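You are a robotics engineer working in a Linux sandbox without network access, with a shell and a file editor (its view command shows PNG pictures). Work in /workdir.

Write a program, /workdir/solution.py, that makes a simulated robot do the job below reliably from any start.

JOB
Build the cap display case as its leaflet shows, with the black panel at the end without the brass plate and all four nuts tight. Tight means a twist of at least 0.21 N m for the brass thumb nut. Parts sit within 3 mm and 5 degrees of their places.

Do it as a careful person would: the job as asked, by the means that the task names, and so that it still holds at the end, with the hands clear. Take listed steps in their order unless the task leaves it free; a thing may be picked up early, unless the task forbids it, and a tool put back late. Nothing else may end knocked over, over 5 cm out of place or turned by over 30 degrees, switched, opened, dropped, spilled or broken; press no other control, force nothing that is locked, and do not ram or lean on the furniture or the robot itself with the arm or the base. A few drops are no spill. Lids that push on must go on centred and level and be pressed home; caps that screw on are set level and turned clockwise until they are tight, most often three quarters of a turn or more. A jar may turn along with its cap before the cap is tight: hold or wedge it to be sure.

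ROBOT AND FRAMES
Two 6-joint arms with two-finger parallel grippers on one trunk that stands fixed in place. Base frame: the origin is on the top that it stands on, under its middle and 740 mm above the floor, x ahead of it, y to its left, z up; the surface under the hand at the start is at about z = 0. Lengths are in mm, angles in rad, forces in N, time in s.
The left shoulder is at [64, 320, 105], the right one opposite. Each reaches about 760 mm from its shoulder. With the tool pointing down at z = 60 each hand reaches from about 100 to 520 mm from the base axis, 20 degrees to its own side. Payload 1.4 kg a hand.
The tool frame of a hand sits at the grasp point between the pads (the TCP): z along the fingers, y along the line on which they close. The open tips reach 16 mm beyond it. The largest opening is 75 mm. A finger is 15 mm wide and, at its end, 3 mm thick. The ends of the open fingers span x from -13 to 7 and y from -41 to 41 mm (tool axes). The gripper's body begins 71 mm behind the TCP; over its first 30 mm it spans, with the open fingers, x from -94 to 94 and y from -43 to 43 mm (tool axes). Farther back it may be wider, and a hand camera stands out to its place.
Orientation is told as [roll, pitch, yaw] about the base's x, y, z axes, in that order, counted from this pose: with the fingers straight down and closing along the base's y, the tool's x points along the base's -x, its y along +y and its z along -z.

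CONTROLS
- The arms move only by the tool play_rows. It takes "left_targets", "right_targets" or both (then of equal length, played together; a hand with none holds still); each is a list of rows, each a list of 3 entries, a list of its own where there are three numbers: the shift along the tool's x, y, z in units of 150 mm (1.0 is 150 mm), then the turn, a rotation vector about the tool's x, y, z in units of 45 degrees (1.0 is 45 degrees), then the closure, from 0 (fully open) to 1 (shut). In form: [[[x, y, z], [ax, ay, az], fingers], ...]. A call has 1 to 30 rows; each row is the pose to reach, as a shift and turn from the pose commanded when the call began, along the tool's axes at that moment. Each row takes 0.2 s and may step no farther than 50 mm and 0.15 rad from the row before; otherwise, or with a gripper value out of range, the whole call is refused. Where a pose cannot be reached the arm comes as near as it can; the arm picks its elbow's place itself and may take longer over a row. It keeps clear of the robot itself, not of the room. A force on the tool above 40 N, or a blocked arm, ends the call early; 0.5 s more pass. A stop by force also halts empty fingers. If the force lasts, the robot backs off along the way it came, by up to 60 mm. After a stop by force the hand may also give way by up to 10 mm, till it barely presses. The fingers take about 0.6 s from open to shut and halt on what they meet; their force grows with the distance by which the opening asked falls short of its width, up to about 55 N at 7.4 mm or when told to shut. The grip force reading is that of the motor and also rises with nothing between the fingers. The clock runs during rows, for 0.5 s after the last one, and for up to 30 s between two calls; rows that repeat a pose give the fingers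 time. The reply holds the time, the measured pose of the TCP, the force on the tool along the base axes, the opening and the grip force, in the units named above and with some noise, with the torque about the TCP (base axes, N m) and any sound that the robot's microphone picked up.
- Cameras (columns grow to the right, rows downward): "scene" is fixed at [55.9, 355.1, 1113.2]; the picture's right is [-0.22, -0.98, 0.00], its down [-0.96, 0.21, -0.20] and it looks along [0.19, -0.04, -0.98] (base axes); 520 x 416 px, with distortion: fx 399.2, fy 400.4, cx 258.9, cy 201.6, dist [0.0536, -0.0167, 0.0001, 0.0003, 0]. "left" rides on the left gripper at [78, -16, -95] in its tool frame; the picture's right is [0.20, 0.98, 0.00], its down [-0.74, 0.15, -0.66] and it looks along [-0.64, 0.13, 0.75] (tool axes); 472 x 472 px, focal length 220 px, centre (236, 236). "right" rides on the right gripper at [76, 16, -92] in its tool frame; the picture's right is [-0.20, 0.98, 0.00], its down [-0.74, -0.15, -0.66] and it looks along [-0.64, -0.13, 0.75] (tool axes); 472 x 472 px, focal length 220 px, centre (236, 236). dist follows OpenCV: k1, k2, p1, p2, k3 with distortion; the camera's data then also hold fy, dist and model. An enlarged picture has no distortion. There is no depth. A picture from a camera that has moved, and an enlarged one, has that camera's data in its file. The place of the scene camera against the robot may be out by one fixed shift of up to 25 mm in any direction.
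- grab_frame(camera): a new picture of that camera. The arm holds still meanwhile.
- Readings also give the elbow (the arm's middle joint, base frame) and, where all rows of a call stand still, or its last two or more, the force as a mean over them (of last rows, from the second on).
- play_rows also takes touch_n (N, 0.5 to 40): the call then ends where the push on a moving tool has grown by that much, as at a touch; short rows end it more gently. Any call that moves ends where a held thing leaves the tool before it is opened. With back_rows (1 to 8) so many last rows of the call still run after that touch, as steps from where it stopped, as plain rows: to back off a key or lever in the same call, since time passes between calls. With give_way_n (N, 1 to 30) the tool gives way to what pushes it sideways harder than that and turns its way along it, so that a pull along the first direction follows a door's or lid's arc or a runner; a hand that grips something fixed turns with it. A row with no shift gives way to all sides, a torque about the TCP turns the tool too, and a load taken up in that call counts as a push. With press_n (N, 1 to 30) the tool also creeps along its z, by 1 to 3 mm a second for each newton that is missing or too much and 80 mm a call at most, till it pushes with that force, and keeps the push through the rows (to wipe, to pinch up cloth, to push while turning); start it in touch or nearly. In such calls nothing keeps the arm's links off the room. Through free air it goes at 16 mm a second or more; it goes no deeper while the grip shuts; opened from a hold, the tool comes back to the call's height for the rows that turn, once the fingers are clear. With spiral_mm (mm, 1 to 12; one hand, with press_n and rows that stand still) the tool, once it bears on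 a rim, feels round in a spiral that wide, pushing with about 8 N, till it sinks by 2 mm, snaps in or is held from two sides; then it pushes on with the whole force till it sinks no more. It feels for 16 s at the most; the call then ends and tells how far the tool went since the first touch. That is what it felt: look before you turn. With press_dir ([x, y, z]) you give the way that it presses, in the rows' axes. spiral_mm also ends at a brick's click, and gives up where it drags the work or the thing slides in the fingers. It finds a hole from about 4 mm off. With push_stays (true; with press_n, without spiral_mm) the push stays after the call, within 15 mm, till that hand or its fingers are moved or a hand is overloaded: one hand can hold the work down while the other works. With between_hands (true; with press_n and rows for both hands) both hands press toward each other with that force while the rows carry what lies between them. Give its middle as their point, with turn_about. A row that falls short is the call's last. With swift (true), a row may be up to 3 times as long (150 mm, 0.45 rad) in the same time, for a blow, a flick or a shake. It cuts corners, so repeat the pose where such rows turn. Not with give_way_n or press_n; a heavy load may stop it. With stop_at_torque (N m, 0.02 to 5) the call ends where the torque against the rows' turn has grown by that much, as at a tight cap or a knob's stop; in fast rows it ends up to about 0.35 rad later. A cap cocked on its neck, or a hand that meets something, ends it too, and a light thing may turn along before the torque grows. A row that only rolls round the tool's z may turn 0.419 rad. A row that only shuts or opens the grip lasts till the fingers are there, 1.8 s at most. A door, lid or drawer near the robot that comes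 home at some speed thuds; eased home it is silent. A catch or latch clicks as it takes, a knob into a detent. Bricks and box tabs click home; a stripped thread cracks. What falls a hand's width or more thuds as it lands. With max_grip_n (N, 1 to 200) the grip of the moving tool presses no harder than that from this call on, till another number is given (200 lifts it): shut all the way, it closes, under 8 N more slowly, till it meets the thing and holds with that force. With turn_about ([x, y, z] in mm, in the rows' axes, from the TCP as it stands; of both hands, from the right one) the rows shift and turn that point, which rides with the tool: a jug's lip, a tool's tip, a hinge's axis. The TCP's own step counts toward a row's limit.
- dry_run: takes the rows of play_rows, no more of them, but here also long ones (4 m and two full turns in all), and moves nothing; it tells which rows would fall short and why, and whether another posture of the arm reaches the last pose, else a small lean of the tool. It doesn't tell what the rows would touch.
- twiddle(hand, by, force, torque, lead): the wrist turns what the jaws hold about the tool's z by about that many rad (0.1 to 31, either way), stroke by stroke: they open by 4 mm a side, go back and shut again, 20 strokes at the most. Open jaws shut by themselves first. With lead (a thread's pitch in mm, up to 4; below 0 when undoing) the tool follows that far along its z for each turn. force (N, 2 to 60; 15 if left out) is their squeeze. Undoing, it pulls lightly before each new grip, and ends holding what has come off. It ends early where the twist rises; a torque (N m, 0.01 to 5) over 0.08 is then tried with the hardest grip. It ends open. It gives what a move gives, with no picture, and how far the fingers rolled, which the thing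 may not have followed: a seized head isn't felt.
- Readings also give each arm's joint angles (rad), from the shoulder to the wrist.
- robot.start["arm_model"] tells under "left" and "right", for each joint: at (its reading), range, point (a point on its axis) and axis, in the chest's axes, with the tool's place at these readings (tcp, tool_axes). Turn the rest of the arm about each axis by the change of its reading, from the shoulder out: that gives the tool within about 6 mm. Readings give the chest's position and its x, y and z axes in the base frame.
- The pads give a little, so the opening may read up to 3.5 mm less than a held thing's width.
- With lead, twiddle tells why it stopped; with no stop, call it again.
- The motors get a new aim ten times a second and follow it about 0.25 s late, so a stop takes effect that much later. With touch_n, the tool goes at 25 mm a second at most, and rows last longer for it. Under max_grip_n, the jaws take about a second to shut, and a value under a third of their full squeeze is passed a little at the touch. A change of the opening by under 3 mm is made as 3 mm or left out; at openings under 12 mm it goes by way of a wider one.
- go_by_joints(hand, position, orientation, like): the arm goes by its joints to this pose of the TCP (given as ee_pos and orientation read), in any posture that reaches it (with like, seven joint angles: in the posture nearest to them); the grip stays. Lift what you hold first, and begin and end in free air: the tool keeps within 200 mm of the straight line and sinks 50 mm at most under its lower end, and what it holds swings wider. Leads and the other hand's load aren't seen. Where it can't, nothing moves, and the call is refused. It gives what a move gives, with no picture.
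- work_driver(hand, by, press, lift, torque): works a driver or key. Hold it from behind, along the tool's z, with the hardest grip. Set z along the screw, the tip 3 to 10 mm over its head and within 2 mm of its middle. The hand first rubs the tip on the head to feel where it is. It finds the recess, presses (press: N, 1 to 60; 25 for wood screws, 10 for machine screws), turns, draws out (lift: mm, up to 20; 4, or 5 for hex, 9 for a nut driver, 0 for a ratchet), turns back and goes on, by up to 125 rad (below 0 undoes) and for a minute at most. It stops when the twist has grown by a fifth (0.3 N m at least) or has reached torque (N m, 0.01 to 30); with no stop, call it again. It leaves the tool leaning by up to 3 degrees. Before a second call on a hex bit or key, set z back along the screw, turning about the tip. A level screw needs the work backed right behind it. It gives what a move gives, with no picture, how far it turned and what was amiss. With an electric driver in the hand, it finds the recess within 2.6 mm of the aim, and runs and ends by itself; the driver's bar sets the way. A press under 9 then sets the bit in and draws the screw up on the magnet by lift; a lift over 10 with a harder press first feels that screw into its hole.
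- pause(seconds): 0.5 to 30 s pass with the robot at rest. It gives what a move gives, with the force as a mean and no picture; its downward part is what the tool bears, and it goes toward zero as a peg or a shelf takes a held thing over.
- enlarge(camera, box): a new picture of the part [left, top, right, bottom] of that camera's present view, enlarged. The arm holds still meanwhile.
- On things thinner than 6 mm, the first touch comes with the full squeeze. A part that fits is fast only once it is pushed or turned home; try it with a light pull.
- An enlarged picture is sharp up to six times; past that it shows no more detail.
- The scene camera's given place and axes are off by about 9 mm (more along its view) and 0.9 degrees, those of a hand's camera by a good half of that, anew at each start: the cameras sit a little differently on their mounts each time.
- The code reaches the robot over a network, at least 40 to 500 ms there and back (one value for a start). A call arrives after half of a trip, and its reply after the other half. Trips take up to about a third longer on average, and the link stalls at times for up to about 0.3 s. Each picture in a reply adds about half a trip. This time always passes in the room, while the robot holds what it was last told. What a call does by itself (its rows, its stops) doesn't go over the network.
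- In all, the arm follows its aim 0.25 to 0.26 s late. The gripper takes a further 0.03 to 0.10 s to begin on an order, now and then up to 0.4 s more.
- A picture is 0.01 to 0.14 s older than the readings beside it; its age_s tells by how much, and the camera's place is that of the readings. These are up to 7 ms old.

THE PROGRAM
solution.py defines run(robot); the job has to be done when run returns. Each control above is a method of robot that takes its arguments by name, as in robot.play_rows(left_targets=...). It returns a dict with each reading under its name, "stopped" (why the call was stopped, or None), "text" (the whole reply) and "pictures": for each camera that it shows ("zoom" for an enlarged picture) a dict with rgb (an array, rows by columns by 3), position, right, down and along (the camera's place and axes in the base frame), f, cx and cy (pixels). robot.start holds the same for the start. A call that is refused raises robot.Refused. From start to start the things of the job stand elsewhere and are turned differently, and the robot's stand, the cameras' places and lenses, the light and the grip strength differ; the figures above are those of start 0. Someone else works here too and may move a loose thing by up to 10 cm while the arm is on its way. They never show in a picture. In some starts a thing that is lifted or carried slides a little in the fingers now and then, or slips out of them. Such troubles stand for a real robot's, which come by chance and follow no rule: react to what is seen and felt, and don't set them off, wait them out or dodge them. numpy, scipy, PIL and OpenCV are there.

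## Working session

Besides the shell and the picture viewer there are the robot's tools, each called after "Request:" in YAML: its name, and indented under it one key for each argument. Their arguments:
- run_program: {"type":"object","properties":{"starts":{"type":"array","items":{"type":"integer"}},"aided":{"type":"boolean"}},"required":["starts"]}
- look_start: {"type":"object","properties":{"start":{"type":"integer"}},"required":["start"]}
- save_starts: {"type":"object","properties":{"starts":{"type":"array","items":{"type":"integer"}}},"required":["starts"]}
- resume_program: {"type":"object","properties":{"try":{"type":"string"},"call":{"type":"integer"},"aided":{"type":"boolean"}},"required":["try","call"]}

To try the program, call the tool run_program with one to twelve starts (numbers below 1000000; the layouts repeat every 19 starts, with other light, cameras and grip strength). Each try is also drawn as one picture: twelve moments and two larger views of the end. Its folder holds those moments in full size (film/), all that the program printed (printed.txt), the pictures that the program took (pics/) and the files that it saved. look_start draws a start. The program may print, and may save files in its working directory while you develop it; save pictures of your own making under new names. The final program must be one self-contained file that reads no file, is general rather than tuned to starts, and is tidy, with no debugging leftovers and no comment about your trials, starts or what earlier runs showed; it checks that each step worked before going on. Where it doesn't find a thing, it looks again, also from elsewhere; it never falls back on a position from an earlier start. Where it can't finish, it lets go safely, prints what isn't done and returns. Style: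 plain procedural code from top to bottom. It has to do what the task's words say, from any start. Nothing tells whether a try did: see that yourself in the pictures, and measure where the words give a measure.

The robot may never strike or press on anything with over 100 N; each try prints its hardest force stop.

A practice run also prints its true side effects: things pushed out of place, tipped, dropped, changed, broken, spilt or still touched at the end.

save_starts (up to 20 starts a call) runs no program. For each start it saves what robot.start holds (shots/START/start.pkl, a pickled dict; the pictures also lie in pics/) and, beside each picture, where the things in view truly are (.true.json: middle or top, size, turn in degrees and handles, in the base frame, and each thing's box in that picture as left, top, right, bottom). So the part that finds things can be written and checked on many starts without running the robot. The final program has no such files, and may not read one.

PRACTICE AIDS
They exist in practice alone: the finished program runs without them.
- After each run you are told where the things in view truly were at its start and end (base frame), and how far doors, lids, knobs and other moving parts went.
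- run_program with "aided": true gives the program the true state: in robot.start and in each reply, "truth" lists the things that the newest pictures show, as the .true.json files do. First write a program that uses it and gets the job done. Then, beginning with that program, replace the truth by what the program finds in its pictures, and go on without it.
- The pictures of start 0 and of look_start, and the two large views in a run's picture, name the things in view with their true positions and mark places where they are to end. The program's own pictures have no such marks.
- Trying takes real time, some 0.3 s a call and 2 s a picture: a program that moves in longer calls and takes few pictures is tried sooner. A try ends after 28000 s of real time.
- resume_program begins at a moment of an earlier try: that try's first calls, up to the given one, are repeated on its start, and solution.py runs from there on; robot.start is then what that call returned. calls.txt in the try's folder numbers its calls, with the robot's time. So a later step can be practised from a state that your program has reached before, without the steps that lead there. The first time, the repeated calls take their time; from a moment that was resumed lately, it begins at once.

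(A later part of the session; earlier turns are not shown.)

Request:
run_program:
  starts: [7,11,12,14,16,17,18,19,20,25,27,28]
  aided: true

```text
start 7: the program ran to its end; ended at 3317 s after 1970 calls; force stops 3, the hardest at 41 N; side effects: none; picture: runs/048_start7/film.png
truly, at the start (base frame, mm): case plinth middle [333.0, 198.0, 79.0], turned -91.0 degrees; slotted post middle [217.0, 629.0, 76.0], turned -71.0 degrees; slotted post middle [277.0, 650.0, 76.0], turned -71.0 degrees; slotted post middle [237.0, 569.0, 76.0], turned -71.0 degrees; slotted post middle [298.0, 590.0, 76.0], turned -71.0 degrees; short panel middle [285.0, 362.0, 68.0], turned 9.0 degrees; back panel middle [279.0, 399.0, 68.0], turned 9.0 degrees; long panel middle [274.0, 437.0, 68.0], turned 9.0 degrees; long panel middle [268.0, 474.0, 68.0], turned 9.0 degrees; cap block middle [551.0, 614.0, 41.0], turned 73.0 degrees; case lid middle [355.0, -55.0, 14.0], turned -90.0 degrees; brass thumb nut middle [127.0, -173.0, 7.0], turned -16.0 degrees; brass thumb nut middle [243.0, -233.0, 7.0], turned 14.0 degrees; brass thumb nut middle [341.0, -272.0, 7.0], turned 23.0 degrees; brass thumb nut middle [501.0, -227.0, 7.0], turned 118.0 degrees; button tin middle [388.0, -425.0, 13.0], turned -90.0 degrees
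truly, at the end (base frame, mm): case plinth middle [298.0, 88.0, 79.0], turned -76.0 degrees; slotted post middle [133.0, 150.0, 80.0], turned -166.0 degrees; slotted post middle [418.0, 218.0, 80.0], turned -77.0 degrees; slotted post middle [463.0, 28.0, 80.0], turned -77.0 degrees; slotted post middle [179.0, -41.0, 80.0], turned -166.0 degrees; short panel middle [156.0, 54.0, 84.0], turned -77.0 degrees; back panel middle [308.0, 367.0, 30.0], turned 8.0 degrees; long panel middle [272.0, 446.0, 67.0], turned 11.0 degrees; long panel middle [266.0, 476.0, 67.0], turned 11.0 degrees; cap block middle [332.0, 97.0, 65.0], turned 88.0 degrees; case lid middle [345.0, -170.0, 14.0], turned -84.0 degrees; brass thumb nut middle [408.0, -211.0, 10.0], turned -13.0 degrees; brass thumb nut middle [397.0, -114.0, 10.0], turned 21.0 degrees; brass thumb nut middle [286.0, -221.0, 10.0], turned -1.0 degrees; brass thumb nut middle [278.0, -125.0, 10.0], turned 94.0 degrees; thimble middle [235.0, -425.0, 11.0], turned -90.0 degrees
Not done: the black panel, long panel 1, long panel 2, the lid, finding the closed case, nut 1, nut 2, nut 3, nut 4; something is in the way.
calls 1970 real 2450

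start 11: the program ran to its end; ended at 5354 s after 3194 calls; force stops 2, the hardest at 42 N; side effects: none; picture: runs/048_start11/film.png
truly, at the start (base frame, mm): case plinth middle [339.0, 157.0, 79.0], turned -92.0 degrees; slotted post middle [186.0, 575.0, 76.0], turned -91.0 degrees; slotted post middle [250.0, 575.0, 76.0], turned -91.0 degrees; slotted post middle [185.0, 511.0, 76.0], turned -91.0 degrees; slotted post middle [249.0, 511.0, 76.0], turned -91.0 degrees; short panel middle [307.0, 316.0, 67.0], turned 1.0 degrees; back panel middle [306.0, 348.0, 68.0], turned 1.0 degrees; long panel middle [306.0, 386.0, 68.0], turned 1.0 degrees; long panel middle [305.0, 424.0, 68.0], turned 1.0 degrees; cap block middle [402.0, 558.0, 41.0], turned 79.0 degrees; case lid middle [303.0, -107.0, 14.0], turned -93.0 degrees; brass thumb nut middle [248.0, -322.0, 7.0], turned 23.0 degrees; brass thumb nut middle [268.0, -267.0, 7.0], turned 108.0 degrees; brass thumb nut middle [351.0, -283.0, 7.0], turned 93.0 degrees; brass thumb nut middle [513.0, -262.0, 7.0], turned -65.0 degrees; panel holder middle [306.0, 369.0, 14.0], turned -89.0 degrees
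truly, at the end (base frame, mm): case plinth middle [318.0, 92.0, 79.0], turned -77.0 degrees; slotted post middle [483.0, 31.0, 80.0], turned -167.0 degrees; slotted post middle [154.0, 153.0, 80.0], turned -169.0 degrees; slotted post middle [199.0, -37.0, 80.0], turned -168.0 degrees; slotted post middle [438.0, 221.0, 80.0], turned -78.0 degrees; short panel middle [220.0, 280.0, 2.0], turned -2.0 degrees; back panel middle [299.0, 385.0, 69.0], turned -2.0 degrees; long panel middle [301.0, 429.0, 68.0], turned -2.0 degrees; long panel middle [303.0, 467.0, 68.0], turned -2.0 degrees; cap block middle [353.0, 99.0, 65.0], turned -29.0 degrees; case lid middle [367.0, -165.0, 14.0], turned -81.0 degrees; brass thumb nut middle [434.0, -203.0, 10.0], turned 102.0 degrees; thimble middle [235.0, -475.0, 11.0], turned -90.0 degrees; measuring tape middle [305.0, -475.0, 11.0], turned -90.0 degrees; post holder middle [218.0, 543.0, 14.0], turned -91.0 degrees; cotton reel middle [235.0, -550.0, 21.0], turned 90.0 degrees
Not done: the short panel, the black panel, long panel 1, long panel 2, the lid, finding the closed case, nut 1, nut 2, nut 3, nut 4; a pose is out of reach.
calls 3194 real 3749

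start 12: the program ran to its end; ended at 14345 s after 7258 calls; force stops 0; side effects: none; picture: runs/048_start12/film.png
truly, at the start (base frame, mm): case plinth middle [344.0, 214.0, 79.0], turned -91.0 degrees; slotted post middle [146.0, 609.0, 76.0], turned -85.0 degrees; slotted post middle [210.0, 615.0, 76.0], turned -85.0 degrees; slotted post middle [152.0, 545.0, 76.0], turned -85.0 degrees; slotted post middle [216.0, 551.0, 76.0], turned -85.0 degrees; short panel middle [263.0, 373.0, 68.0], turned 0.0 degrees; back panel middle [263.0, 411.0, 68.0], turned 0.0 degrees; long panel middle [263.0, 449.0, 68.0], turned 0.0 degrees; long panel middle [264.0, 487.0, 68.0], turned 0.0 degrees; cap block middle [535.0, 551.0, 41.0], turned 25.0 degrees; case lid middle [307.0, -54.0, 14.0], turned -85.0 degrees; brass thumb nut middle [218.0, -300.0, 7.0], turned -153.0 degrees; brass thumb nut middle [278.0, -297.0, 7.0], turned 139.0 degrees; brass thumb nut middle [511.0, -137.0, 7.0], turned -4.0 degrees; brass thumb nut middle [388.0, -235.0, 7.0], turned 134.0 degrees; post holder middle [181.0, 580.0, 14.0], turned -85.0 degrees
truly, at the end (base frame, mm): case plinth middle [311.0, 92.0, 79.0], turned -77.0 degrees; slotted post middle [192.0, -37.0, 80.0], turned -166.0 degrees; slotted post middle [430.0, 221.0, 80.0], turned -79.0 degrees; slotted post middle [476.0, 31.0, 80.0], turned -167.0 degrees; slotted post middle [146.0, 154.0, 80.0], turned -166.0 degrees; short panel middle [170.0, 59.0, 84.0], turned -77.0 degrees; back panel middle [271.0, 264.0, 2.0], turned 13.0 degrees; long panel middle [263.0, 449.0, 67.0], turned 0.0 degrees; long panel middle [264.0, 487.0, 67.0], turned 0.0 degrees; cap block middle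 [345.0, 99.0, 65.0], turned 39.0 degrees; case lid middle [355.0, -164.0, 14.0], turned -81.0 degrees; brass thumb nut middle [302.0, -219.0, 10.0], turned -147.0 degrees; brass thumb nut middle [407.0, -107.0, 10.0], turned 166.0 degrees; brass thumb nut middle [420.0, -201.0, 10.0], turned 20.0 degrees; brass thumb nut middle [287.0, -125.0, 10.0], turned 171.0 degrees; thimble middle [235.0, -425.0, 11.0], turned -90.0 degrees
Not done: the black panel, long panel 1, long panel 2, the lid, finding the closed case, nut 1, nut 2, nut 3, nut 4; the black panel does not stay upright.
calls 7258 real 7785

start 14: the program ran to its end; ended at 753 s after 465 calls; force stops 0; side effects: none; picture: runs/048_start14/film.png
truly, at the start (base frame, mm): case plinth middle [324.0, 225.0, 79.0], turned -91.0 degrees; slotted post middle [264.0, 624.0, 76.0], turned -104.0 degrees; slotted post middle [327.0, 609.0, 76.0], turned -104.0 degrees; slotted post middle [249.0, 562.0, 76.0], turned -104.0 degrees; slotted post middle [311.0, 547.0, 76.0], turned -104.0 degrees; short panel middle [357.0, 379.0, 67.0], turned 0.0 degrees; back panel middle [355.0, 411.0, 68.0], turned 0.0 degrees; long panel middle [355.0, 449.0, 67.0], turned 0.0 degrees; long panel middle [355.0, 487.0, 67.0], turned 0.0 degrees; cap block middle [439.0, 587.0, 41.0], turned 91.0 degrees; case lid middle [338.0, -42.0, 14.0], turned -95.0 degrees; brass thumb nut middle [284.0, -330.0, 7.0], turned -23.0 degrees; brass thumb nut middle [330.0, -252.0, 7.0], turned 173.0 degrees; brass thumb nut middle [397.0, -229.0, 7.0], turned -159.0 degrees; brass thumb nut middle [528.0, -324.0, 7.0], turned 150.0 degrees; post holder middle [288.0, 586.0, 14.0], turned -104.0 degrees
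truly, at the end (base frame, mm): case plinth middle [324.0, 225.0, 79.0], turned -91.0 degrees; slotted post middle [264.0, 624.0, 76.0], turned -104.0 degrees; slotted post middle [327.0, 609.0, 76.0], turned -104.0 degrees; slotted post middle [249.0, 562.0, 76.0], turned -104.0 degrees; slotted post middle [311.0, 547.0, 76.0], turned -104.0 degrees; short panel middle [357.0, 379.0, 67.0], turned 0.0 degrees; back panel middle [355.0, 411.0, 68.0], turned 0.0 degrees; long panel middle [355.0, 449.0, 67.0], turned 0.0 degrees; long panel middle [355.0, 487.0, 67.0], turned 0.0 degrees; cap block middle [439.0, 587.0, 41.0], turned 91.0 degrees; case lid middle [338.0, -42.0, 14.0], turned -95.0 degrees; brass thumb nut middle [284.0, -330.0, 7.0], turned -23.0 degrees; brass thumb nut middle [330.0, -252.0, 7.0], turned 173.0 degrees; brass thumb nut middle [397.0, -229.0, 7.0], turned -159.0 degrees; brass thumb nut middle [528.0, -324.0, 7.0], turned 150.0 degrees; thimble middle [235.0, -425.0, 11.0], turned -90.0 degrees
Not done: finding the parts, gathering the nuts, sliding the lid aside, setting the plinth ready, the cap block, post 1, post 2, post 3, post 4, the short panel, the black panel, long panel 1, long panel 2, the lid, finding the closed case, nut 1, nut 2, nut 3, nut 4; the long panel is not to be seen.
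calls 465 real 565

start 16: the program ran to its end; ended at 2541 s after 1524 calls; force stops 0; side effects: none; picture: runs/048_start16/film.png
truly, at the start (base frame, mm): case plinth middle [323.0, 199.0, 79.0], turned -91.0 degrees; slotted post middle [239.0, 603.0, 76.0], turned -93.0 degrees; slotted post middle [302.0, 600.0, 76.0], turned -93.0 degrees; slotted post middle [235.0, 539.0, 76.0], turned -93.0 degrees; slotted post middle [299.0, 536.0, 76.0], turned -93.0 degrees; short panel middle [263.0, 358.0, 68.0], turned 7.0 degrees; back panel middle [258.0, 396.0, 67.0], turned 7.0 degrees; long panel middle [253.0, 440.0, 67.0], turned 7.0 degrees; long panel middle [249.0, 471.0, 68.0], turned 7.0 degrees; cap block middle [451.0, 587.0, 41.0], turned 2.0 degrees; case lid middle [355.0, -55.0, 14.0], turned -90.0 degrees; brass thumb nut middle [345.0, -209.0, 7.0], turned 128.0 degrees; brass thumb nut middle [428.0, -348.0, 7.0], turned -103.0 degrees; brass thumb nut middle [570.0, -93.0, 7.0], turned 77.0 degrees; brass thumb nut middle [416.0, -284.0, 7.0], turned -95.0 degrees; post holder middle [269.0, 570.0, 14.0], turned -93.0 degrees
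truly, at the end (base frame, mm): case plinth middle [314.0, 101.0, 79.0], turned -75.0 degrees; slotted post middle [147.0, 156.0, 80.0], turned -165.0 degrees; slotted post middle [429.0, 234.0, 80.0], turned -76.0 degrees; slotted post middle [480.0, 44.0, 80.0], turned -165.0 degrees; slotted post middle [199.0, -32.0, 80.0], turned -166.0 degrees; short panel middle [189.0, 252.0, 24.0], turned -107.0 degrees; back panel middle [259.0, 396.0, 67.0], turned 7.0 degrees; long panel middle [253.0, 441.0, 67.0], turned 7.0 degrees; long panel middle [250.0, 472.0, 67.0], turned 7.0 degrees; cap block middle [349.0, 109.0, 65.0], turned -56.0 degrees; case lid middle [368.0, -162.0, 14.0], turned -82.0 degrees; brass thumb nut middle [314.0, -218.0, 10.0], turned 136.0 degrees; brass thumb nut middle [434.0, -200.0, 10.0], turned -95.0 degrees; brass thumb nut middle [420.0, -106.0, 10.0], turned 84.0 degrees; brass thumb nut middle [301.0, -122.0, 10.0], turned -88.0 degrees; measuring tape middle [305.0, -425.0, 11.0], turned -90.0 degrees
Not done: the short panel, the black panel, long panel 1, long panel 2, the lid, finding the closed case, nut 1, nut 2, nut 3, nut 4; the fallen short panel lies where it can't be stood up.
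calls 1524 real 2120

start 17: the program ran to its end; ended at 2901 s after 1696 calls; force stops 0; side effects: none; picture: runs/048_start17/film.png
truly, at the start (base frame, mm): case plinth middle [323.0, 311.0, 79.0], turned -92.0 degrees; slotted post middle [95.0, 590.0, 76.0], turned -84.0 degrees; slotted post middle [159.0, 597.0, 76.0], turned -84.0 degrees; slotted post middle [102.0, 527.0, 76.0], turned -84.0 degrees; slotted post middle [166.0, 534.0, 76.0], turned -84.0 degrees; short panel middle [379.0, 479.0, 68.0], turned 3.0 degrees; back panel middle [377.0, 517.0, 68.0], turned 3.0 degrees; long panel middle [375.0, 555.0, 68.0], turned 3.0 degrees; long panel middle [373.0, 593.0, 68.0], turned 3.0 degrees; cap block middle [507.0, 716.0, 41.0], turned 77.0 degrees; case lid middle [355.0, 45.0, 14.0], turned -90.0 degrees; brass thumb nut middle [122.0, -93.0, 7.0], turned 86.0 degrees; brass thumb nut middle [322.0, -164.0, 7.0], turned 165.0 degrees; brass thumb nut middle [297.0, -219.0, 7.0], turned -137.0 degrees; brass thumb nut middle [380.0, -187.0, 7.0], turned 31.0 degrees; button tin middle [388.0, -325.0, 13.0], turned -90.0 degrees
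truly, at the end (base frame, mm): case plinth middle [324.0, 93.0, 79.0], turned -76.0 degrees; slotted post middle [443.0, 223.0, 80.0], turned -165.0 degrees; slotted post middle [206.0, -37.0, 80.0], turned 106.0 degrees; slotted post middle [160.0, 154.0, 80.0], turned 104.0 degrees; slotted post middle [490.0, 32.0, 80.0], turned 106.0 degrees; short panel middle [183.0, 59.0, 84.0], turned -76.0 degrees; back panel middle [467.0, 128.0, 84.0], turned -76.0 degrees; long panel middle [302.0, 188.0, 84.0], turned 14.0 degrees; long panel middle [348.0, -2.0, 84.0], turned 13.0 degrees; cap block middle [358.0, 101.0, 65.0], turned 93.0 degrees; case lid middle [368.0, -166.0, 14.0], turned -82.0 degrees; brass thumb nut middle [420.0, -109.0, 10.0], turned 93.0 degrees; brass thumb nut middle [302.0, -126.0, 10.0], turned 5.0 degrees; brass thumb nut middle [314.0, -222.0, 10.0], turned -128.0 degrees; brass thumb nut middle [435.0, -205.0, 10.0], turned 38.0 degrees; cotton reel middle [295.0, -400.0, 21.0], turned 90.0 degrees
calls 1696 real 2030

start 18: the program ran to its end; ended at 3337 s after 1870 calls; force stops 0; side effects: none; picture: runs/048_start18/film.png
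truly, at the start (base frame, mm): case plinth middle [326.0, 264.0, 79.0], turned -88.0 degrees; slotted post middle [156.0, 693.0, 76.0], turned -112.0 degrees; slotted post middle [215.0, 669.0, 76.0], turned -112.0 degrees; slotted post middle [132.0, 633.0, 76.0], turned -109.0 degrees; slotted post middle [192.0, 610.0, 76.0], turned -112.0 degrees; short panel middle [343.0, 418.0, 68.0], turned -1.0 degrees; back panel middle [343.0, 456.0, 68.0], turned -1.0 degrees; long panel middle [344.0, 494.0, 68.0], turned -1.0 degrees; long panel middle [344.0, 532.0, 68.0], turned -1.0 degrees; cap block middle [601.0, 604.0, 41.0], turned 22.0 degrees; case lid middle [308.0, -4.0, 14.0], turned -91.0 degrees; brass thumb nut middle [360.0, -249.0, 7.0], turned 117.0 degrees; brass thumb nut middle [275.0, -202.0, 7.0], turned 5.0 degrees; brass thumb nut middle [374.0, -305.0, 7.0], turned -91.0 degrees; brass thumb nut middle [386.0, -181.0, 7.0], turned -45.0 degrees; button tin middle [388.0, -375.0, 13.0], turned -90.0 degrees
truly, at the end (base frame, mm): case plinth middle [324.0, 87.0, 79.0], turned -77.0 degrees; slotted post middle [443.0, 216.0, 80.0], turned -166.0 degrees; slotted post middle [204.0, -42.0, 80.0], turned 103.0 degrees; slotted post middle [489.0, 26.0, 80.0], turned 101.0 degrees; slotted post middle [159.0, 148.0, 80.0], turned 101.0 degrees; short panel middle [182.0, 53.0, 84.0], turned -76.0 degrees; back panel middle [467.0, 121.0, 84.0], turned -76.0 degrees; long panel middle [346.0, -7.0, 84.0], turned 13.0 degrees; long panel middle [301.0, 182.0, 84.0], turned 13.0 degrees; cap block middle [357.0, 95.0, 65.0], turned 34.0 degrees; case lid middle [363.0, -169.0, 14.0], turned -81.0 degrees; brass thumb nut middle [309.0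, -225.0, 10.0], turned -147.0 degrees; brass thumb nut middle [412.0, -112.0, 10.0], turned -179.0 degrees; brass thumb nut middle [430.0, -206.0, 10.0], turned -117.0 degrees; brass thumb nut middle [297.0, -130.0, 10.0], turned 33.0 degrees; cotton reel middle [235.0, -450.0, 21.0], turned 90.0 degrees
calls 1870 real 2382

start 19: the program ran to its end; ended at 3593 s after 1703 calls; force stops 5, the hardest at 49 N; side effects: none; picture: runs/048_start19/film.png
truly, at the start (base frame, mm): case plinth middle [320.0, 211.0, 79.0], turned -90.0 degrees; slotted post middle [209.0, 619.0, 76.0], turned -90.0 degrees; slotted post middle [273.0, 619.0, 76.0], turned -90.0 degrees; slotted post middle [209.0, 555.0, 76.0], turned -90.0 degrees; slotted post middle [273.0, 555.0, 76.0], turned -90.0 degrees; short panel middle [287.0, 362.0, 67.0], turned -6.0 degrees; back panel middle [293.0, 400.0, 67.0], turned -6.0 degrees; long panel middle [296.0, 438.0, 67.0], turned -6.0 degrees; long panel middle [300.0, 476.0, 67.0], turned -6.0 degrees; cap block middle [422.0, 610.0, 41.0], turned -149.0 degrees; case lid middle [343.0, -39.0, 14.0], turned -89.0 degrees; brass thumb nut middle [228.0, -262.0, 7.0], turned 114.0 degrees; brass thumb nut middle [343.0, -258.0, 7.0], turned 48.0 degrees; brass thumb nut middle [566.0, -202.0, 7.0], turned -19.0 degrees; brass thumb nut middle [438.0, -247.0, 7.0], turned -150.0 degrees; button tin middle [388.0, -425.0, 13.0], turned -90.0 degrees
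truly, at the end (base frame, mm): case plinth middle [313.0, 100.0, 79.0], turned -77.0 degrees; slotted post middle [477.0, 38.0, 80.0], turned -166.0 degrees; slotted post middle [193.0, -29.0, 80.0], turned -168.0 degrees; slotted post middle [148.0, 163.0, 80.0], turned -167.0 degrees; slotted post middle [433.0, 228.0, 80.0], turned -77.0 degrees; short panel middle [171.0, 68.0, 84.0], turned -77.0 degrees; back panel middle [244.0, 294.0, 2.0], turned -6.0 degrees; long panel middle [295.0, 436.0, 67.0], turned -6.0 degrees; long panel middle [299.0, 474.0, 67.0], turned -6.0 degrees; cap block middle [348.0, 108.0, 65.0], turned 94.0 degrees; case lid middle [358.0, -166.0, 14.0], turned -83.0 degrees; brass thumb nut middle [292.0, -124.0, 10.0], turned 135.0 degrees; brass thumb nut middle [305.0, -219.0, 10.0], turned 55.0 degrees; brass thumb nut middle [411.0, -111.0, 10.0], turned -13.0 degrees; brass thumb nut middle [423.0, -206.0, 10.0], turned -139.0 degrees; thimble middle [235.0, -425.0, 11.0], turned -90.0 degrees
Not done: the black panel, long panel 1, long panel 2, the lid, finding the closed case, nut 1, nut 2, nut 3, nut 4; the arm was stopped in row 2 (left hand): the force on the tool passed its limit at 41 N (the readings are from after the stop); the commanded pose is now the measured one.
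calls 1703 real 2473

start 20: the program ran to its end; ended at 7875 s after 4468 calls; force stops 0; side effects: none; picture: runs/048_start20/film.png
truly, at the start (base frame, mm): case plinth middle [328.0, 215.0, 79.0], turned -89.0 degrees; slotted post middle [221.0, 636.0, 76.0], turned -111.0 degrees; slotted post middle [281.0, 613.0, 76.0], turned -111.0 degrees; slotted post middle [198.0, 576.0, 76.0], turned -111.0 degrees; slotted post middle [258.0, 553.0, 76.0], turned -111.0 degrees; short panel middle [338.0, 368.0, 68.0], turned -5.0 degrees; back panel middle [341.0, 406.0, 68.0], turned -5.0 degrees; long panel middle [344.0, 444.0, 68.0], turned -5.0 degrees; long panel middle [348.0, 482.0, 68.0], turned -5.0 degrees; cap block middle [436.0, 589.0, 41.0], turned -87.0 degrees; case lid middle [340.0, -69.0, 14.0], turned -87.0 degrees; brass thumb nut middle [125.0, -197.0, 7.0], turned -10.0 degrees; brass thumb nut middle [178.0, -245.0, 7.0], turned 161.0 degrees; brass thumb nut middle [446.0, -306.0, 7.0], turned 87.0 degrees; brass thumb nut middle [497.0, -305.0, 7.0], turned 12.0 degrees; button tin middle [388.0, -425.0, 13.0], turned -90.0 degrees
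truly, at the end (base frame, mm): case plinth middle [304.0, 98.0, 79.0], turned -75.0 degrees; slotted post middle [420.0, 230.0, 80.0], turned -165.0 degrees; slotted post middle [189.0, -34.0, 80.0], turned 105.0 degrees; slotted post middle [471.0, 40.0, 80.0], turned 106.0 degrees; slotted post middle [138.0, 155.0, 80.0], turned -166.0 degrees; short panel middle [163.0, 61.0, 84.0], turned -75.0 degrees; back panel middle [446.0, 135.0, 84.0], turned -75.0 degrees; long panel middle [279.0, 192.0, 84.0], turned 15.0 degrees; long panel middle [330.0, 3.0, 84.0], turned 15.0 degrees; cap block middle [339.0, 106.0, 65.0], turned -175.0 degrees; case lid middle [351.0, -161.0, 14.0], turned -81.0 degrees; brass thumb nut middle [404.0, -105.0, 10.0], turned 119.0 degrees; brass thumb nut middle [299.0, -216.0, 10.0], turned 166.0 degrees; brass thumb nut middle [285.0, -123.0, 10.0], turned 95.0 degrees; brass thumb nut middle [418.0, -199.0, 10.0], turned 29.0 degrees; thimble middle [235.0, -425.0, 11.0], turned -90.0 degrees
calls 4468 real 5242

start 25: the program ran to its end; ended at 3996 s after 2239 calls; force stops 4, the hardest at 46 N; side effects: none; picture: runs/048_start25/film.png
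truly, at the start (base frame, mm): case plinth middle [344.0, 209.0, 79.0], turned -90.0 degrees; slotted post middle [222.0, 646.0, 76.0], turned -118.0 degrees; slotted post middle [279.0, 616.0, 76.0], turned -118.0 degrees; slotted post middle [192.0, 589.0, 76.0], turned -118.0 degrees; slotted post middle [249.0, 560.0, 76.0], turned -118.0 degrees; short panel middle [299.0, 372.0, 68.0], turned -10.0 degrees; back panel middle [305.0, 409.0, 68.0], turned -10.0 degrees; long panel middle [312.0, 447.0, 68.0], turned -10.0 degrees; long panel middle [319.0, 484.0, 68.0], turned -10.0 degrees; cap block middle [582.0, 513.0, 41.0], turned 123.0 degrees; case lid middle [333.0, -84.0, 14.0], turned -100.0 degrees; brass thumb nut middle [262.0, -259.0, 7.0], turned -144.0 degrees; brass thumb nut middle [359.0, -260.0, 7.0], turned -90.0 degrees; brass thumb nut middle [370.0, -329.0, 7.0], turned 161.0 degrees; brass thumb nut middle [437.0, -272.0, 7.0], turned 115.0 degrees; button tin middle [388.0, -425.0, 13.0], turned -90.0 degrees
truly, at the end (base frame, mm): case plinth middle [311.0, 100.0, 79.0], turned -76.0 degrees; slotted post middle [193.0, -31.0, 80.0], turned 104.0 degrees; slotted post middle [430.0, 230.0, 80.0], turned -166.0 degrees; slotted post middle [477.0, 40.0, 80.0], turned 106.0 degrees; slotted post middle [146.0, 160.0, 80.0], turned 104.0 degrees; short panel middle [170.0, 64.0, 84.0], turned -76.0 degrees; back panel middle [452.0, 135.0, 84.0], turned -76.0 degrees; long panel middle [335.0, 4.0, 84.0], turned 14.0 degrees; long panel middle [346.0, 302.0, 2.0], turned 6.0 degrees; cap block middle [346.0, 107.0, 65.0], turned -14.0 degrees; case lid middle [363.0, -160.0, 14.0], turned -84.0 degrees; brass thumb nut middle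 [308.0, -215.0, 10.0], turned -139.0 degrees; brass thumb nut middle [415.0, -103.0, 10.0], turned -152.0 degrees; brass thumb nut middle [297.0, -118.0, 10.0], turned -178.0 degrees; brass thumb nut middle [428.0, -200.0, 10.0], turned 178.0 degrees; thimble middle [235.0, -425.0, 11.0], turned -90.0 degrees
Not done: long panel 2, the lid, finding the closed case, nut 1, nut 2, nut 3, nut 4; the arm was stopped in row 2 (left hand): the force on the tool passed its limit at 41 N (the readings are from after the stop); the commanded pose is now the measured one.
calls 2239 real 2870

start 27: the program ran to its end; ended at 12842 s after 6506 calls; force stops 0; side effects: none; picture: runs/048_start27/film.png
truly, at the start (base frame, mm): case plinth middle [348.0, 262.0, 79.0], turned -89.0 degrees; slotted post middle [149.0, 686.0, 76.0], turned -90.0 degrees; slotted post middle [213.0, 686.0, 76.0], turned -90.0 degrees; slotted post middle [149.0, 622.0, 76.0], turned -90.0 degrees; slotted post middle [213.0, 622.0, 76.0], turned -90.0 degrees; short panel middle [267.0, 423.0, 68.0], turned -1.0 degrees; back panel middle [268.0, 461.0, 68.0], turned -1.0 degrees; long panel middle [269.0, 499.0, 68.0], turned -1.0 degrees; long panel middle [270.0, 537.0, 68.0], turned -1.0 degrees; cap block middle [381.0, 663.0, 41.0], turned -32.0 degrees; case lid middle [321.0, -7.0, 14.0], turned -88.0 degrees; brass thumb nut middle [247.0, -200.0, 7.0], turned -2.0 degrees; brass thumb nut middle [445.0, -204.0, 7.0], turned -166.0 degrees; brass thumb nut middle [354.0, -211.0, 7.0], turned 78.0 degrees; brass thumb nut middle [462.0, -277.0, 7.0], turned 8.0 degrees; button tin middle [388.0, -375.0, 13.0], turned -90.0 degrees
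truly, at the end (base frame, mm): case plinth middle [328.0, 99.0, 79.0], turned -77.0 degrees; slotted post middle [210.0, -30.0, 80.0], turned 105.0 degrees; slotted post middle [164.0, 160.0, 80.0], turned -168.0 degrees; slotted post middle [448.0, 228.0, 80.0], turned -165.0 degrees; slotted post middle [494.0, 37.0, 80.0], turned -167.0 degrees; short panel middle [187.0, 65.0, 84.0], turned -77.0 degrees; back panel middle [471.0, 133.0, 84.0], turned -77.0 degrees; long panel middle [352.0, 4.0, 84.0], turned 13.0 degrees; long panel middle [306.0, 193.0, 84.0], turned 13.0 degrees; cap block middle [363.0, 106.0, 65.0], turned -154.0 degrees; case lid middle [377.0, -159.0, 14.0], turned -83.0 degrees; brass thumb nut middle [431.0, -104.0, 10.0], turned 7.0 degrees; brass thumb nut middle [312.0, -117.0, 10.0], turned -162.0 degrees; brass thumb nut middle [323.0, -213.0, 10.0], turned 85.0 degrees; brass thumb nut middle [443.0, -198.0, 10.0], turned 16.0 degrees; cotton reel middle [295.0, -450.0, 21.0], turned 90.0 degrees
calls 6506 real 7184

start 28: the program ran to its end; ended at 5805 s after 3391 calls; force stops 6, the hardest at 45 N; side effects: none; picture: runs/048_start28/film.png
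truly, at the start (base frame, mm): case plinth middle [332.0, 215.0, 79.0], turned -89.0 degrees; slotted post middle [302.0, 639.0, 76.0], turned -102.0 degrees; slotted post middle [364.0, 626.0, 76.0], turned -102.0 degrees; slotted post middle [289.0, 576.0, 76.0], turned -102.0 degrees; slotted post middle [351.0, 563.0, 76.0], turned -102.0 degrees; short panel middle [315.0, 374.0, 68.0], turned 0.0 degrees; back panel middle [315.0, 412.0, 68.0], turned 0.0 degrees; long panel middle [315.0, 450.0, 68.0], turned 0.0 degrees; long panel middle [315.0, 488.0, 68.0], turned 0.0 degrees; cap block middle [526.0, 604.0, 41.0], turned 16.0 degrees; case lid middle [341.0, -66.0, 14.0], turned -90.0 degrees; brass thumb nut middle [244.0, -225.0, 7.0], turned 1.0 degrees; brass thumb nut middle [383.0, -239.0, 7.0], turned 63.0 degrees; brass thumb nut middle [320.0, -326.0, 7.0], turned -29.0 degrees; brass thumb nut middle [519.0, -227.0, 7.0], turned 102.0 degrees; button tin middle [388.0, -425.0, 13.0], turned -90.0 degrees
truly, at the end (base frame, mm): case plinth middle [328.0, 96.0, 79.0], turned -76.0 degrees; slotted post middle [163.0, 157.0, 80.0], turned -168.0 degrees; slotted post middle [209.0, -33.0, 80.0], turned -166.0 degrees; slotted post middle [494.0, 36.0, 80.0], turned -168.0 degrees; slotted post middle [447.0, 226.0, 80.0], turned -76.0 degrees; short panel middle [186.0, 62.0, 84.0], turned -76.0 degrees; back panel middle [471.0, 131.0, 84.0], turned -76.0 degrees; long panel middle [306.0, 299.0, 2.0], turned 2.0 degrees; long panel middle [315.0, 487.0, 67.0], turned 0.0 degrees; cap block middle [363.0, 103.0, 65.0], turned -153.0 degrees; case lid middle [377.0, -170.0, 14.0], turned -83.0 degrees; brass thumb nut middle [325.0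, -225.0, 10.0], turned 6.0 degrees; brass thumb nut middle [444.0, -207.0, 10.0], turned 77.0 degrees; brass thumb nut middle [311.0, -128.0, 10.0], turned -15.0 degrees; brass thumb nut middle [427.0, -112.0, 10.0], turned 109.0 degrees; thimble middle [235.0, -425.0, 11.0], turned -90.0 degrees
Not done: long panel 1, long panel 2, the lid, finding the closed case, nut 1, nut 2, nut 3, nut 4; the arm was stopped in row 2 (left hand): the force on the tool passed its limit at 44 N (the readings are from after the stop); the commanded pose is now the measured one.
calls 3391 real 4087
```

```bash
cd /workdir; cut -c1-200 runs/048_start14/out.txt | tail -42; cat src/p6.py
```

```text
[248] pattern 1.22
[248] SURVEY cap block 10 [280 680 420 800   0] (0,)
[279] locate cap block [430.3 583.5   0.1] d [ 0.1 -0.  -0.2] [-5.7 -8.5  0.1] yaw -0.2 lean [-0.  -0.1] agree 0.63 err[-1. -0.]
[279] locate cap block [430.3 583.5   0.1] d [ 0.1 -0.  -0.2] [-5.7 -8.5  0.1] yaw -0.2 lean [-0.  -0.1] agree 0.63 err[-1. -0.]
[279] SURVEY long panel 10 [180 500 300 680   0] (0,)
[311] locate long panel [345.5 479.8 127.1] d [ 3.8 -0.2  0.2] [42.5 -1.   0.1] yaw -0.8 lean [-0.3 -3.8] agree 0.74 err[-1. -0.]
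[311] pattern 0.25
[311] locate long panel [345.5 479.8 127.1] d [ 3.8 -0.3 -1.8] [27.5 -0.7  0.1] yaw -0.8 lean [-0.3 -3.8] agree 0.74 err[-1. -0.]
[311] pattern 0.25
[323] locate long panel [345.5 481.3 126.6] d [2.6 0.  0.7] [45.5  0.6 -0.4] yaw -0.3 lean [-0.  -2.6] agree 0.83 err[-1. -1.]
[323] pattern 0.23
[335] locate long panel [176.9 367.9 127.2] d [-3.6  0.  -0.2] [-3.2 -0.8  0.2] yaw 5.8 lean [-0.3  3.6] agree 0.33 err[168.  81.]
[335] pattern -0.00
[335] locate long panel [134.7 382.3 127. ] d [-3.5 -0.  -0. ] [-30.8   0.5   0. ] yaw -10.0 lean [0.6 3.4] agree 0.36 err[211.  67.]
[335] pattern -0.02
[348] locate long panel [404.7 378.4 126.7] d [5.1 0.  1.6] [-36.4   0.7  -0.3] yaw -0.4 lean [-0.1 -5.1] agree 0.53 err[-60.  62.]
[348] other panel
[348] locate long panel [404.7 378.4 126.7] d [5.1 0.  1.6] [-36.4   0.7  -0.3] yaw -0.4 lean [-0.1 -5.1] agree 0.53 err[-60.  62.]
[348] other panel
[348] SURVEY long panel 0 [180 500 300 680   0] (0,)
[368] locate long panel [392.2 354.  127.5] d [-3.6 -0.   0.3] [-10.5  -5.1   0.5] yaw -10.7 lean [0.7 3.5] agree 0.42 err[-47.  95.]
[368] pattern -0.01
[368] locate long panel [392.7 362.3 126.9] d [ 0.2 -0.   0.3] [-3.4  0.3 -0.1] yaw -8.7 lean [-0.1 -0.2] agree 0.37 err[-48.  83.]
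[368] pattern 0.14
[381] locate long panel [421.2 387.6 126.9] d [-3.9 -0.1  1.7] [-22.9  -1.6  -0.1] yaw 3.7 lean [-0.3  3.9] agree 0.34 err[-77.  62.]
[381] pattern -0.05
[381] locate long panel [405.9 378.3 127.5] d [-4.8 -0.1  1.5] [-35.1   0.6   0.5] yaw -0.5 lean [0.  4.8] agree 0.57 err[-61.  72.]
[381] other panel
[394] locate long panel [340.2 514.9 127. ] d [ 3.9 -0.1  0.2] [-23.8  -1.8   0. ] yaw 13.2 lean [ 0.8 -3.8] agree 0.35 err[  6. -36.]
[394] pattern -0.12
[394] locate long panel [342.4 502.7 127. ] d [ 2.2 -0.1  0.4] [-36.   -0.8  -0. ] yaw 8.4 lean [ 0.2 -2.2] agree 0.40 err[  3. -22.]
[394] pattern -0.01
[394] SURVEY long panel 16 [180 500 300 680   0] (0,)
[439] locate long panel [122.4 366.9 126.9] d [-3.8 -0.   1. ] [-57.4   5.4  -0.1] yaw 7.0 lean [-0.4  3.7] agree 0.47 err[222.  82.]
[439] pattern 0.00
[451] locate long panel [394.  379.  126.4] d [-3.9 -0.1  1.4] [-47.    0.8  -0.6] yaw -0.6 lean [-0.   3.9] agree 0.54 err[-49.  70.]
[451] other panel
[451] locate long panel [394.5 378.9 126.6] d [ 5.1 -0.1  1.4] [-49.5  -0.9  -0.4] yaw -0.6 lean [-0.3 -5.1] agree 0.60 err[-50.  61.]
[451] other panel
[464] locate long panel [345.2 480.5 126.9] d [ 2.7 -0.   0.6] [45.2 -0.2 -0.1] yaw -0.4 lean [-0.1 -2.7] agree 0.83 err[-0. -0.]
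[464] pattern 0.26
[464] TROUBLE the long panel is not to be seen
# ---------------------------------------------------------------- finding things

OTHER = {'left': 'right', 'right': 'left'}
PARKED = {'left': 1.2, 'right': -0.55}


def lookouts(arm):
    """Postures high over the table from which the hand's camera can look, and the world as seen from each."""
    postures, points, side = [], hand_points(arm), SIDE[arm['hand']]
    while len(postures) < 2500:
        reach, bearing, z, tilt, heading, roll = arm['dice'].uniform([130, -1.3, 190, 0.1, -1.0, -1.7],
                                                                     [420, 1.9, 340, 0.87, 1.0, 1.7])
        place = shoulder(arm['hand']) * [1, 1, 0] + rz(side * bearing) @ [reach, 0, z]
        T = pointing(place, tilt, side * bearing + heading, roll)
        hand = apply(T, points)
        inside = hand[:, 2].min() > ABOVE_ALL + 12 and hand[:, 0].max() < 470 and hand[:, 1].min() > -480
        if inside and norm(hand[:, :2]).min() > 110 and leeway(arm, T) > 0.11:
            postures.append(joints_for(arm, T))
    return np.array(postures), np.array([inv(lens_at(arm, q)) for q in postures])


def viewpoints(arm, points, count, favour):
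    """Postures that differ much from each other and together show the points, in a short order."""
    postures, eyes = arm['lookouts']
    seen = np.einsum('nij,pj->npi', eyes[:, :3, :3], points) + eyes[:, None, :3, 3]
    u, v = np.moveaxis(seen[..., :2] / np.maximum(seen[..., 2:], 1), -1, 0)
    worth = ((abs(u) < 0.97) & (v > -0.97) & (v < -0.08)) / (norm(seen) + 100)
    novelty, luck, chosen = np.ones(len(postures)), favour * arm['dice'].uniform(0.85, 1, len(postures)), []
    for _ in range(count):
        k = (worth.sum(1) * novelty * luck).argmax()
        worth = worth * np.where(worth[k] > 0, 0.6, 1)
        novelty = np.minimum(novelty, norm((postures - postures[k]) * [1.5, 2, 2, 2, 1, 0.6]) / 2)
        chosen.append(postures[k])
    order = [arm['aim']]
    while chosen:
        order.append(chosen.pop(norm(np.array(chosen) - order[-1]).argmin()))
    return order[1:]


def look_round(arm, points, count, close_ups=(), favour=1.0):
    rise(arm)
    shots = []
    for q in viewpoints(arm, points, count, favour):
        travel(arm, q, rest=2)
        shots.append(shoot(arm, close_ups))
    return shots


def portions(kind, T):
    """The parts of a thing that get an enlarged picture each."""
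    box = apply(T, kind['box'])
    return [box[:8], box[4:]] if len(box) > 8 else [box]


def stand_by(arm, T):
    """Brings the empty hand to a pose high over the table, unless it is there."""
    if abs(joints_for(arm, T) - arm['aim']).max() > 1e-6:
        rise(arm)
        travel(arm, joints_for(arm, T))


def park(arm, bearing=None):
    """Puts the hand out of the way, high up and to its own side."""
    bearing = PARKED[arm['hand']] if bearing is None else bearing
    stand_by(arm, pointing(shoulder(arm['hand']) + rz(bearing) @ [230, 0, 165], 0.55, bearing))


def alone(job, hand):
    """Gives an arm, with the other one out of its way."""
    park(job[OTHER[hand]])
    return job[hand]


def looker(job, kind, y):
    return alone(job, 'left' if y > kind['border'] else 'right')


def near(T, distance):
    """The area round a pose."""
    return T[0, 3] - distance, T[0, 3] + distance, T[1, 3] - distance, T[1, 3] + distance, yaw_of(T)


def overview(job, kind, area, levels):
    """Enlarged pictures from the scene camera that together show the area."""
    park(job['right'])
    park(job['left'], -0.7 if area[2] + area[3] > 700 else None)
    robot, shots, reach = job['left']['robot'], [], kind['size']
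    whole, eye = job['scene picture'], job['scene camera']
    xs, ys = (np.linspace(low - reach, high + reach, int((high - low + 2 * reach) / (220 * kind['step'])) + 2)
              for low, high in (area[:2], area[2:4]))
    for x, y in itertools.product(zip(xs, xs[1:]), zip(ys, ys[1:])):
        spots = project(whole, apply(inv(eye), corners(x, y, np.add(levels, kind['height']))))
        box = np.clip([spots.min(0) - 3, spots.max(0) + 3], 0, whole['rgb'].shape[1::-1]).astype(int)
        if (box[1] - box[0]).min() > 20:
            picture = robot.enlarge(camera='scene', box=box.ravel().tolist())['pictures']['zoom']
            shots.append(dict(pictures=[picture], eye=eye, hidden=np.zeros(picture['rgb'].shape[:2], bool)))
    keep('over_' + kind['name'].split()[0], shots)
    return shots


def survey(job, kind, area, levels, views):
    """Shots of an area: so many by a hand's camera or, for no views, those of the scene camera."""
    log('SURVEY', kind['name'], views, np.array(area), levels)
    if not views:
        return overview(job, kind, area, levels)
    spots = corners(np.linspace(*area[:2], 8), np.linspace(*area[2:4], 8), np.add(levels, kind['height']))
    return look_round(looker(job, kind, np.mean(area[2:4])), spots, views)


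def brightness(shots, points):
    """The median of the green light at the points, relative to each picture as a whole."""
    values = []
    for shot in shots:
        seen, level = apply(inv(shot['eye']), points), np.median(shot['pictures'][0]['rgb'][..., 1])
        for picture in shot['pictures'][1:]:
            u, v = np.round(project(picture, seen[in_sight(shot, seen, picture)])).astype(int).T
            values += list(picture['rgb'][v, u, 1] / level)
    return np.median(values) if values else np.nan


def other_panel(shots, kind, T, agree):
    """Whether the panel that was fitted at T is one of the other colour, or a shorter one."""
    if kind['dark'] != (brightness(shots, apply(T, kind['tops'])) < 0.68):
        log('bright %.2f' % brightness(shots, apply(T, kind['tops'])))
        return True
    ends = [T @ shift(x, 0, 0) for x in (-48, 48) if kind is LONG]
    fits = (fit(shots, SHORT['shape'], end, [0.003] * 3 + [5, 1, 1], (6, 3, 2, 1.5)) for end in ends)
    return any(share > agree + 0.08 for _, share, _ in fits)


def right_way_up(shots, T):
    """The pose of a nut that lies flat at T, with its collar below or on top.  Only the near half of a collar
    on top shows, so it is taken to be there where it agrees nearly as well as a plain top."""
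    over, doubt = up(17.9) @ pose(rx(np.pi)), [0.002] * 3 + [3] * 3
    upright, plain, collared = T if T[2, 2] > 0 else T @ over, 0, 0
    for shot in shots:
        seen, share, _ = fit([shot], NUT['shape'], upright, doubt, (6, 4, 3, 2, 1.5))
        plain, collared = plain + share, collared + fit([shot], NUT['shape'], seen @ over, doubt, (2, 1.5))[1]
    log('collar %.2f' % (collared / max(plain, 1e-6)))
    return upright @ over if collared > 0.86 * plain else upright


def examine(shots, kind, guess, height_doubt):
    """Fits a thing near guess.  Gives its pose, and how surely it is there by its edges and its pattern."""
    reaches = (12, 8, 5, 3, 2, 1.5) if kind['step'] > 2 else (6, 4, 3, 2, 1.5)
    T, agree = best_fit(shots, kind, guess, [*kind['lean'], 0.1, 8, 8, height_doubt], reaches)
    if kind is NUT and abs(T[2, 2]) > 0.7:
        T = right_way_up(shots, T)
    check('locate', kind, T, agree, shots, guess)
    if 'dark' in kind and other_panel(shots, kind, T, agree):
        log('other panel')
        return T, 0.0
    if 'plain' in kind:
        log('pattern %.2f' % pattern_score(shots, kind, T))
        agree -= 0.15 * np.clip(1 - pattern_score(shots, kind, T) / kind['plain'], 0, 1)
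    return T, agree


def locate(arm, kind, guess, height_doubt=0.5):
    """Looks closely at a thing that should be near guess, and once more if in doubt.
    Gives its pose or None, and the shots."""
    shots, T = [], guess
    for _ in range(2):
        shots += look_round(arm, apply(T, np.vstack([kind['box'], kind['tops']])), 3, portions(kind, T))
        T, proof = examine(shots, kind, T, height_doubt)
        if proof < kind['sure'] + 0.2:
            for start in likely_places(shots, kind, near(guess, 0.6 * kind['apart']), [guess[2, 3] - kind['rests']], 1):
                T, proof = max((T, proof), examine(shots, kind, start, height_doubt), key=lambda result: result[1])
        if not -0.15 < proof - kind['sure'] < 0.05:
            break
    return T if proof > kind['sure'] else None, shots


def search(job, kind, count, home, last, others=(), allowed=lambda T: True):
    """Finds the poses of so many things of a kind, apart from the others: where they were last, else round
    there on whatever they may have come to stand, else in their home area, in ever more pictures."""
    found, seen, forms = [], [], [kind, kind['lying']] if last and 'lying' in kind else [kind]

    def is_new(T, failed=()):
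        tried = any(norm((T - other)[:3, 3]) < kind['apart'] / 2 for other in failed)
        return allowed(T) and not tried and all(norm((T - other)[:2, 3]) > kind['apart'] for other in [*others, *found])

    def is_at(form, guess):
        T, shots = locate(looker(job, kind, guess[1, 3]), form, guess, 2 if last else 0.5)
        seen.extend(shots)
        if T is None or not is_new(T):
            return False
        found.append(T)
        return True

    def try_places(form, shots, area):
        failed = []
        while shots and len(found) < count and len(failed) < 3:
            places = likely_places(shots, form, area, form['levels'] if last else (0,), 10)
            guess = next((T for T in places if is_new(T, failed)), None)
            if guess is None:
                break
            if not is_at(form, guess):
                failed.append(guess)

    areas = [near(T, 130) for T in last if not (is_new(T) and is_at(forms[0 if T[2, 2] > 0.7 else -1], T))] + [home]
    for views, area in itertools.product((10, 0, 16), areas):
        if len(found) < count:
            shots = survey(job, kind, area, kind['levels'] if last else (0,), views)
            seen.extend(shots if views else [])
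            for form in forms:
                try_places(form, seen if views else shots, area)
    if len(found) < count:
        raise Trouble(f"the {kind['name']} is not to be seen")
    return found
```

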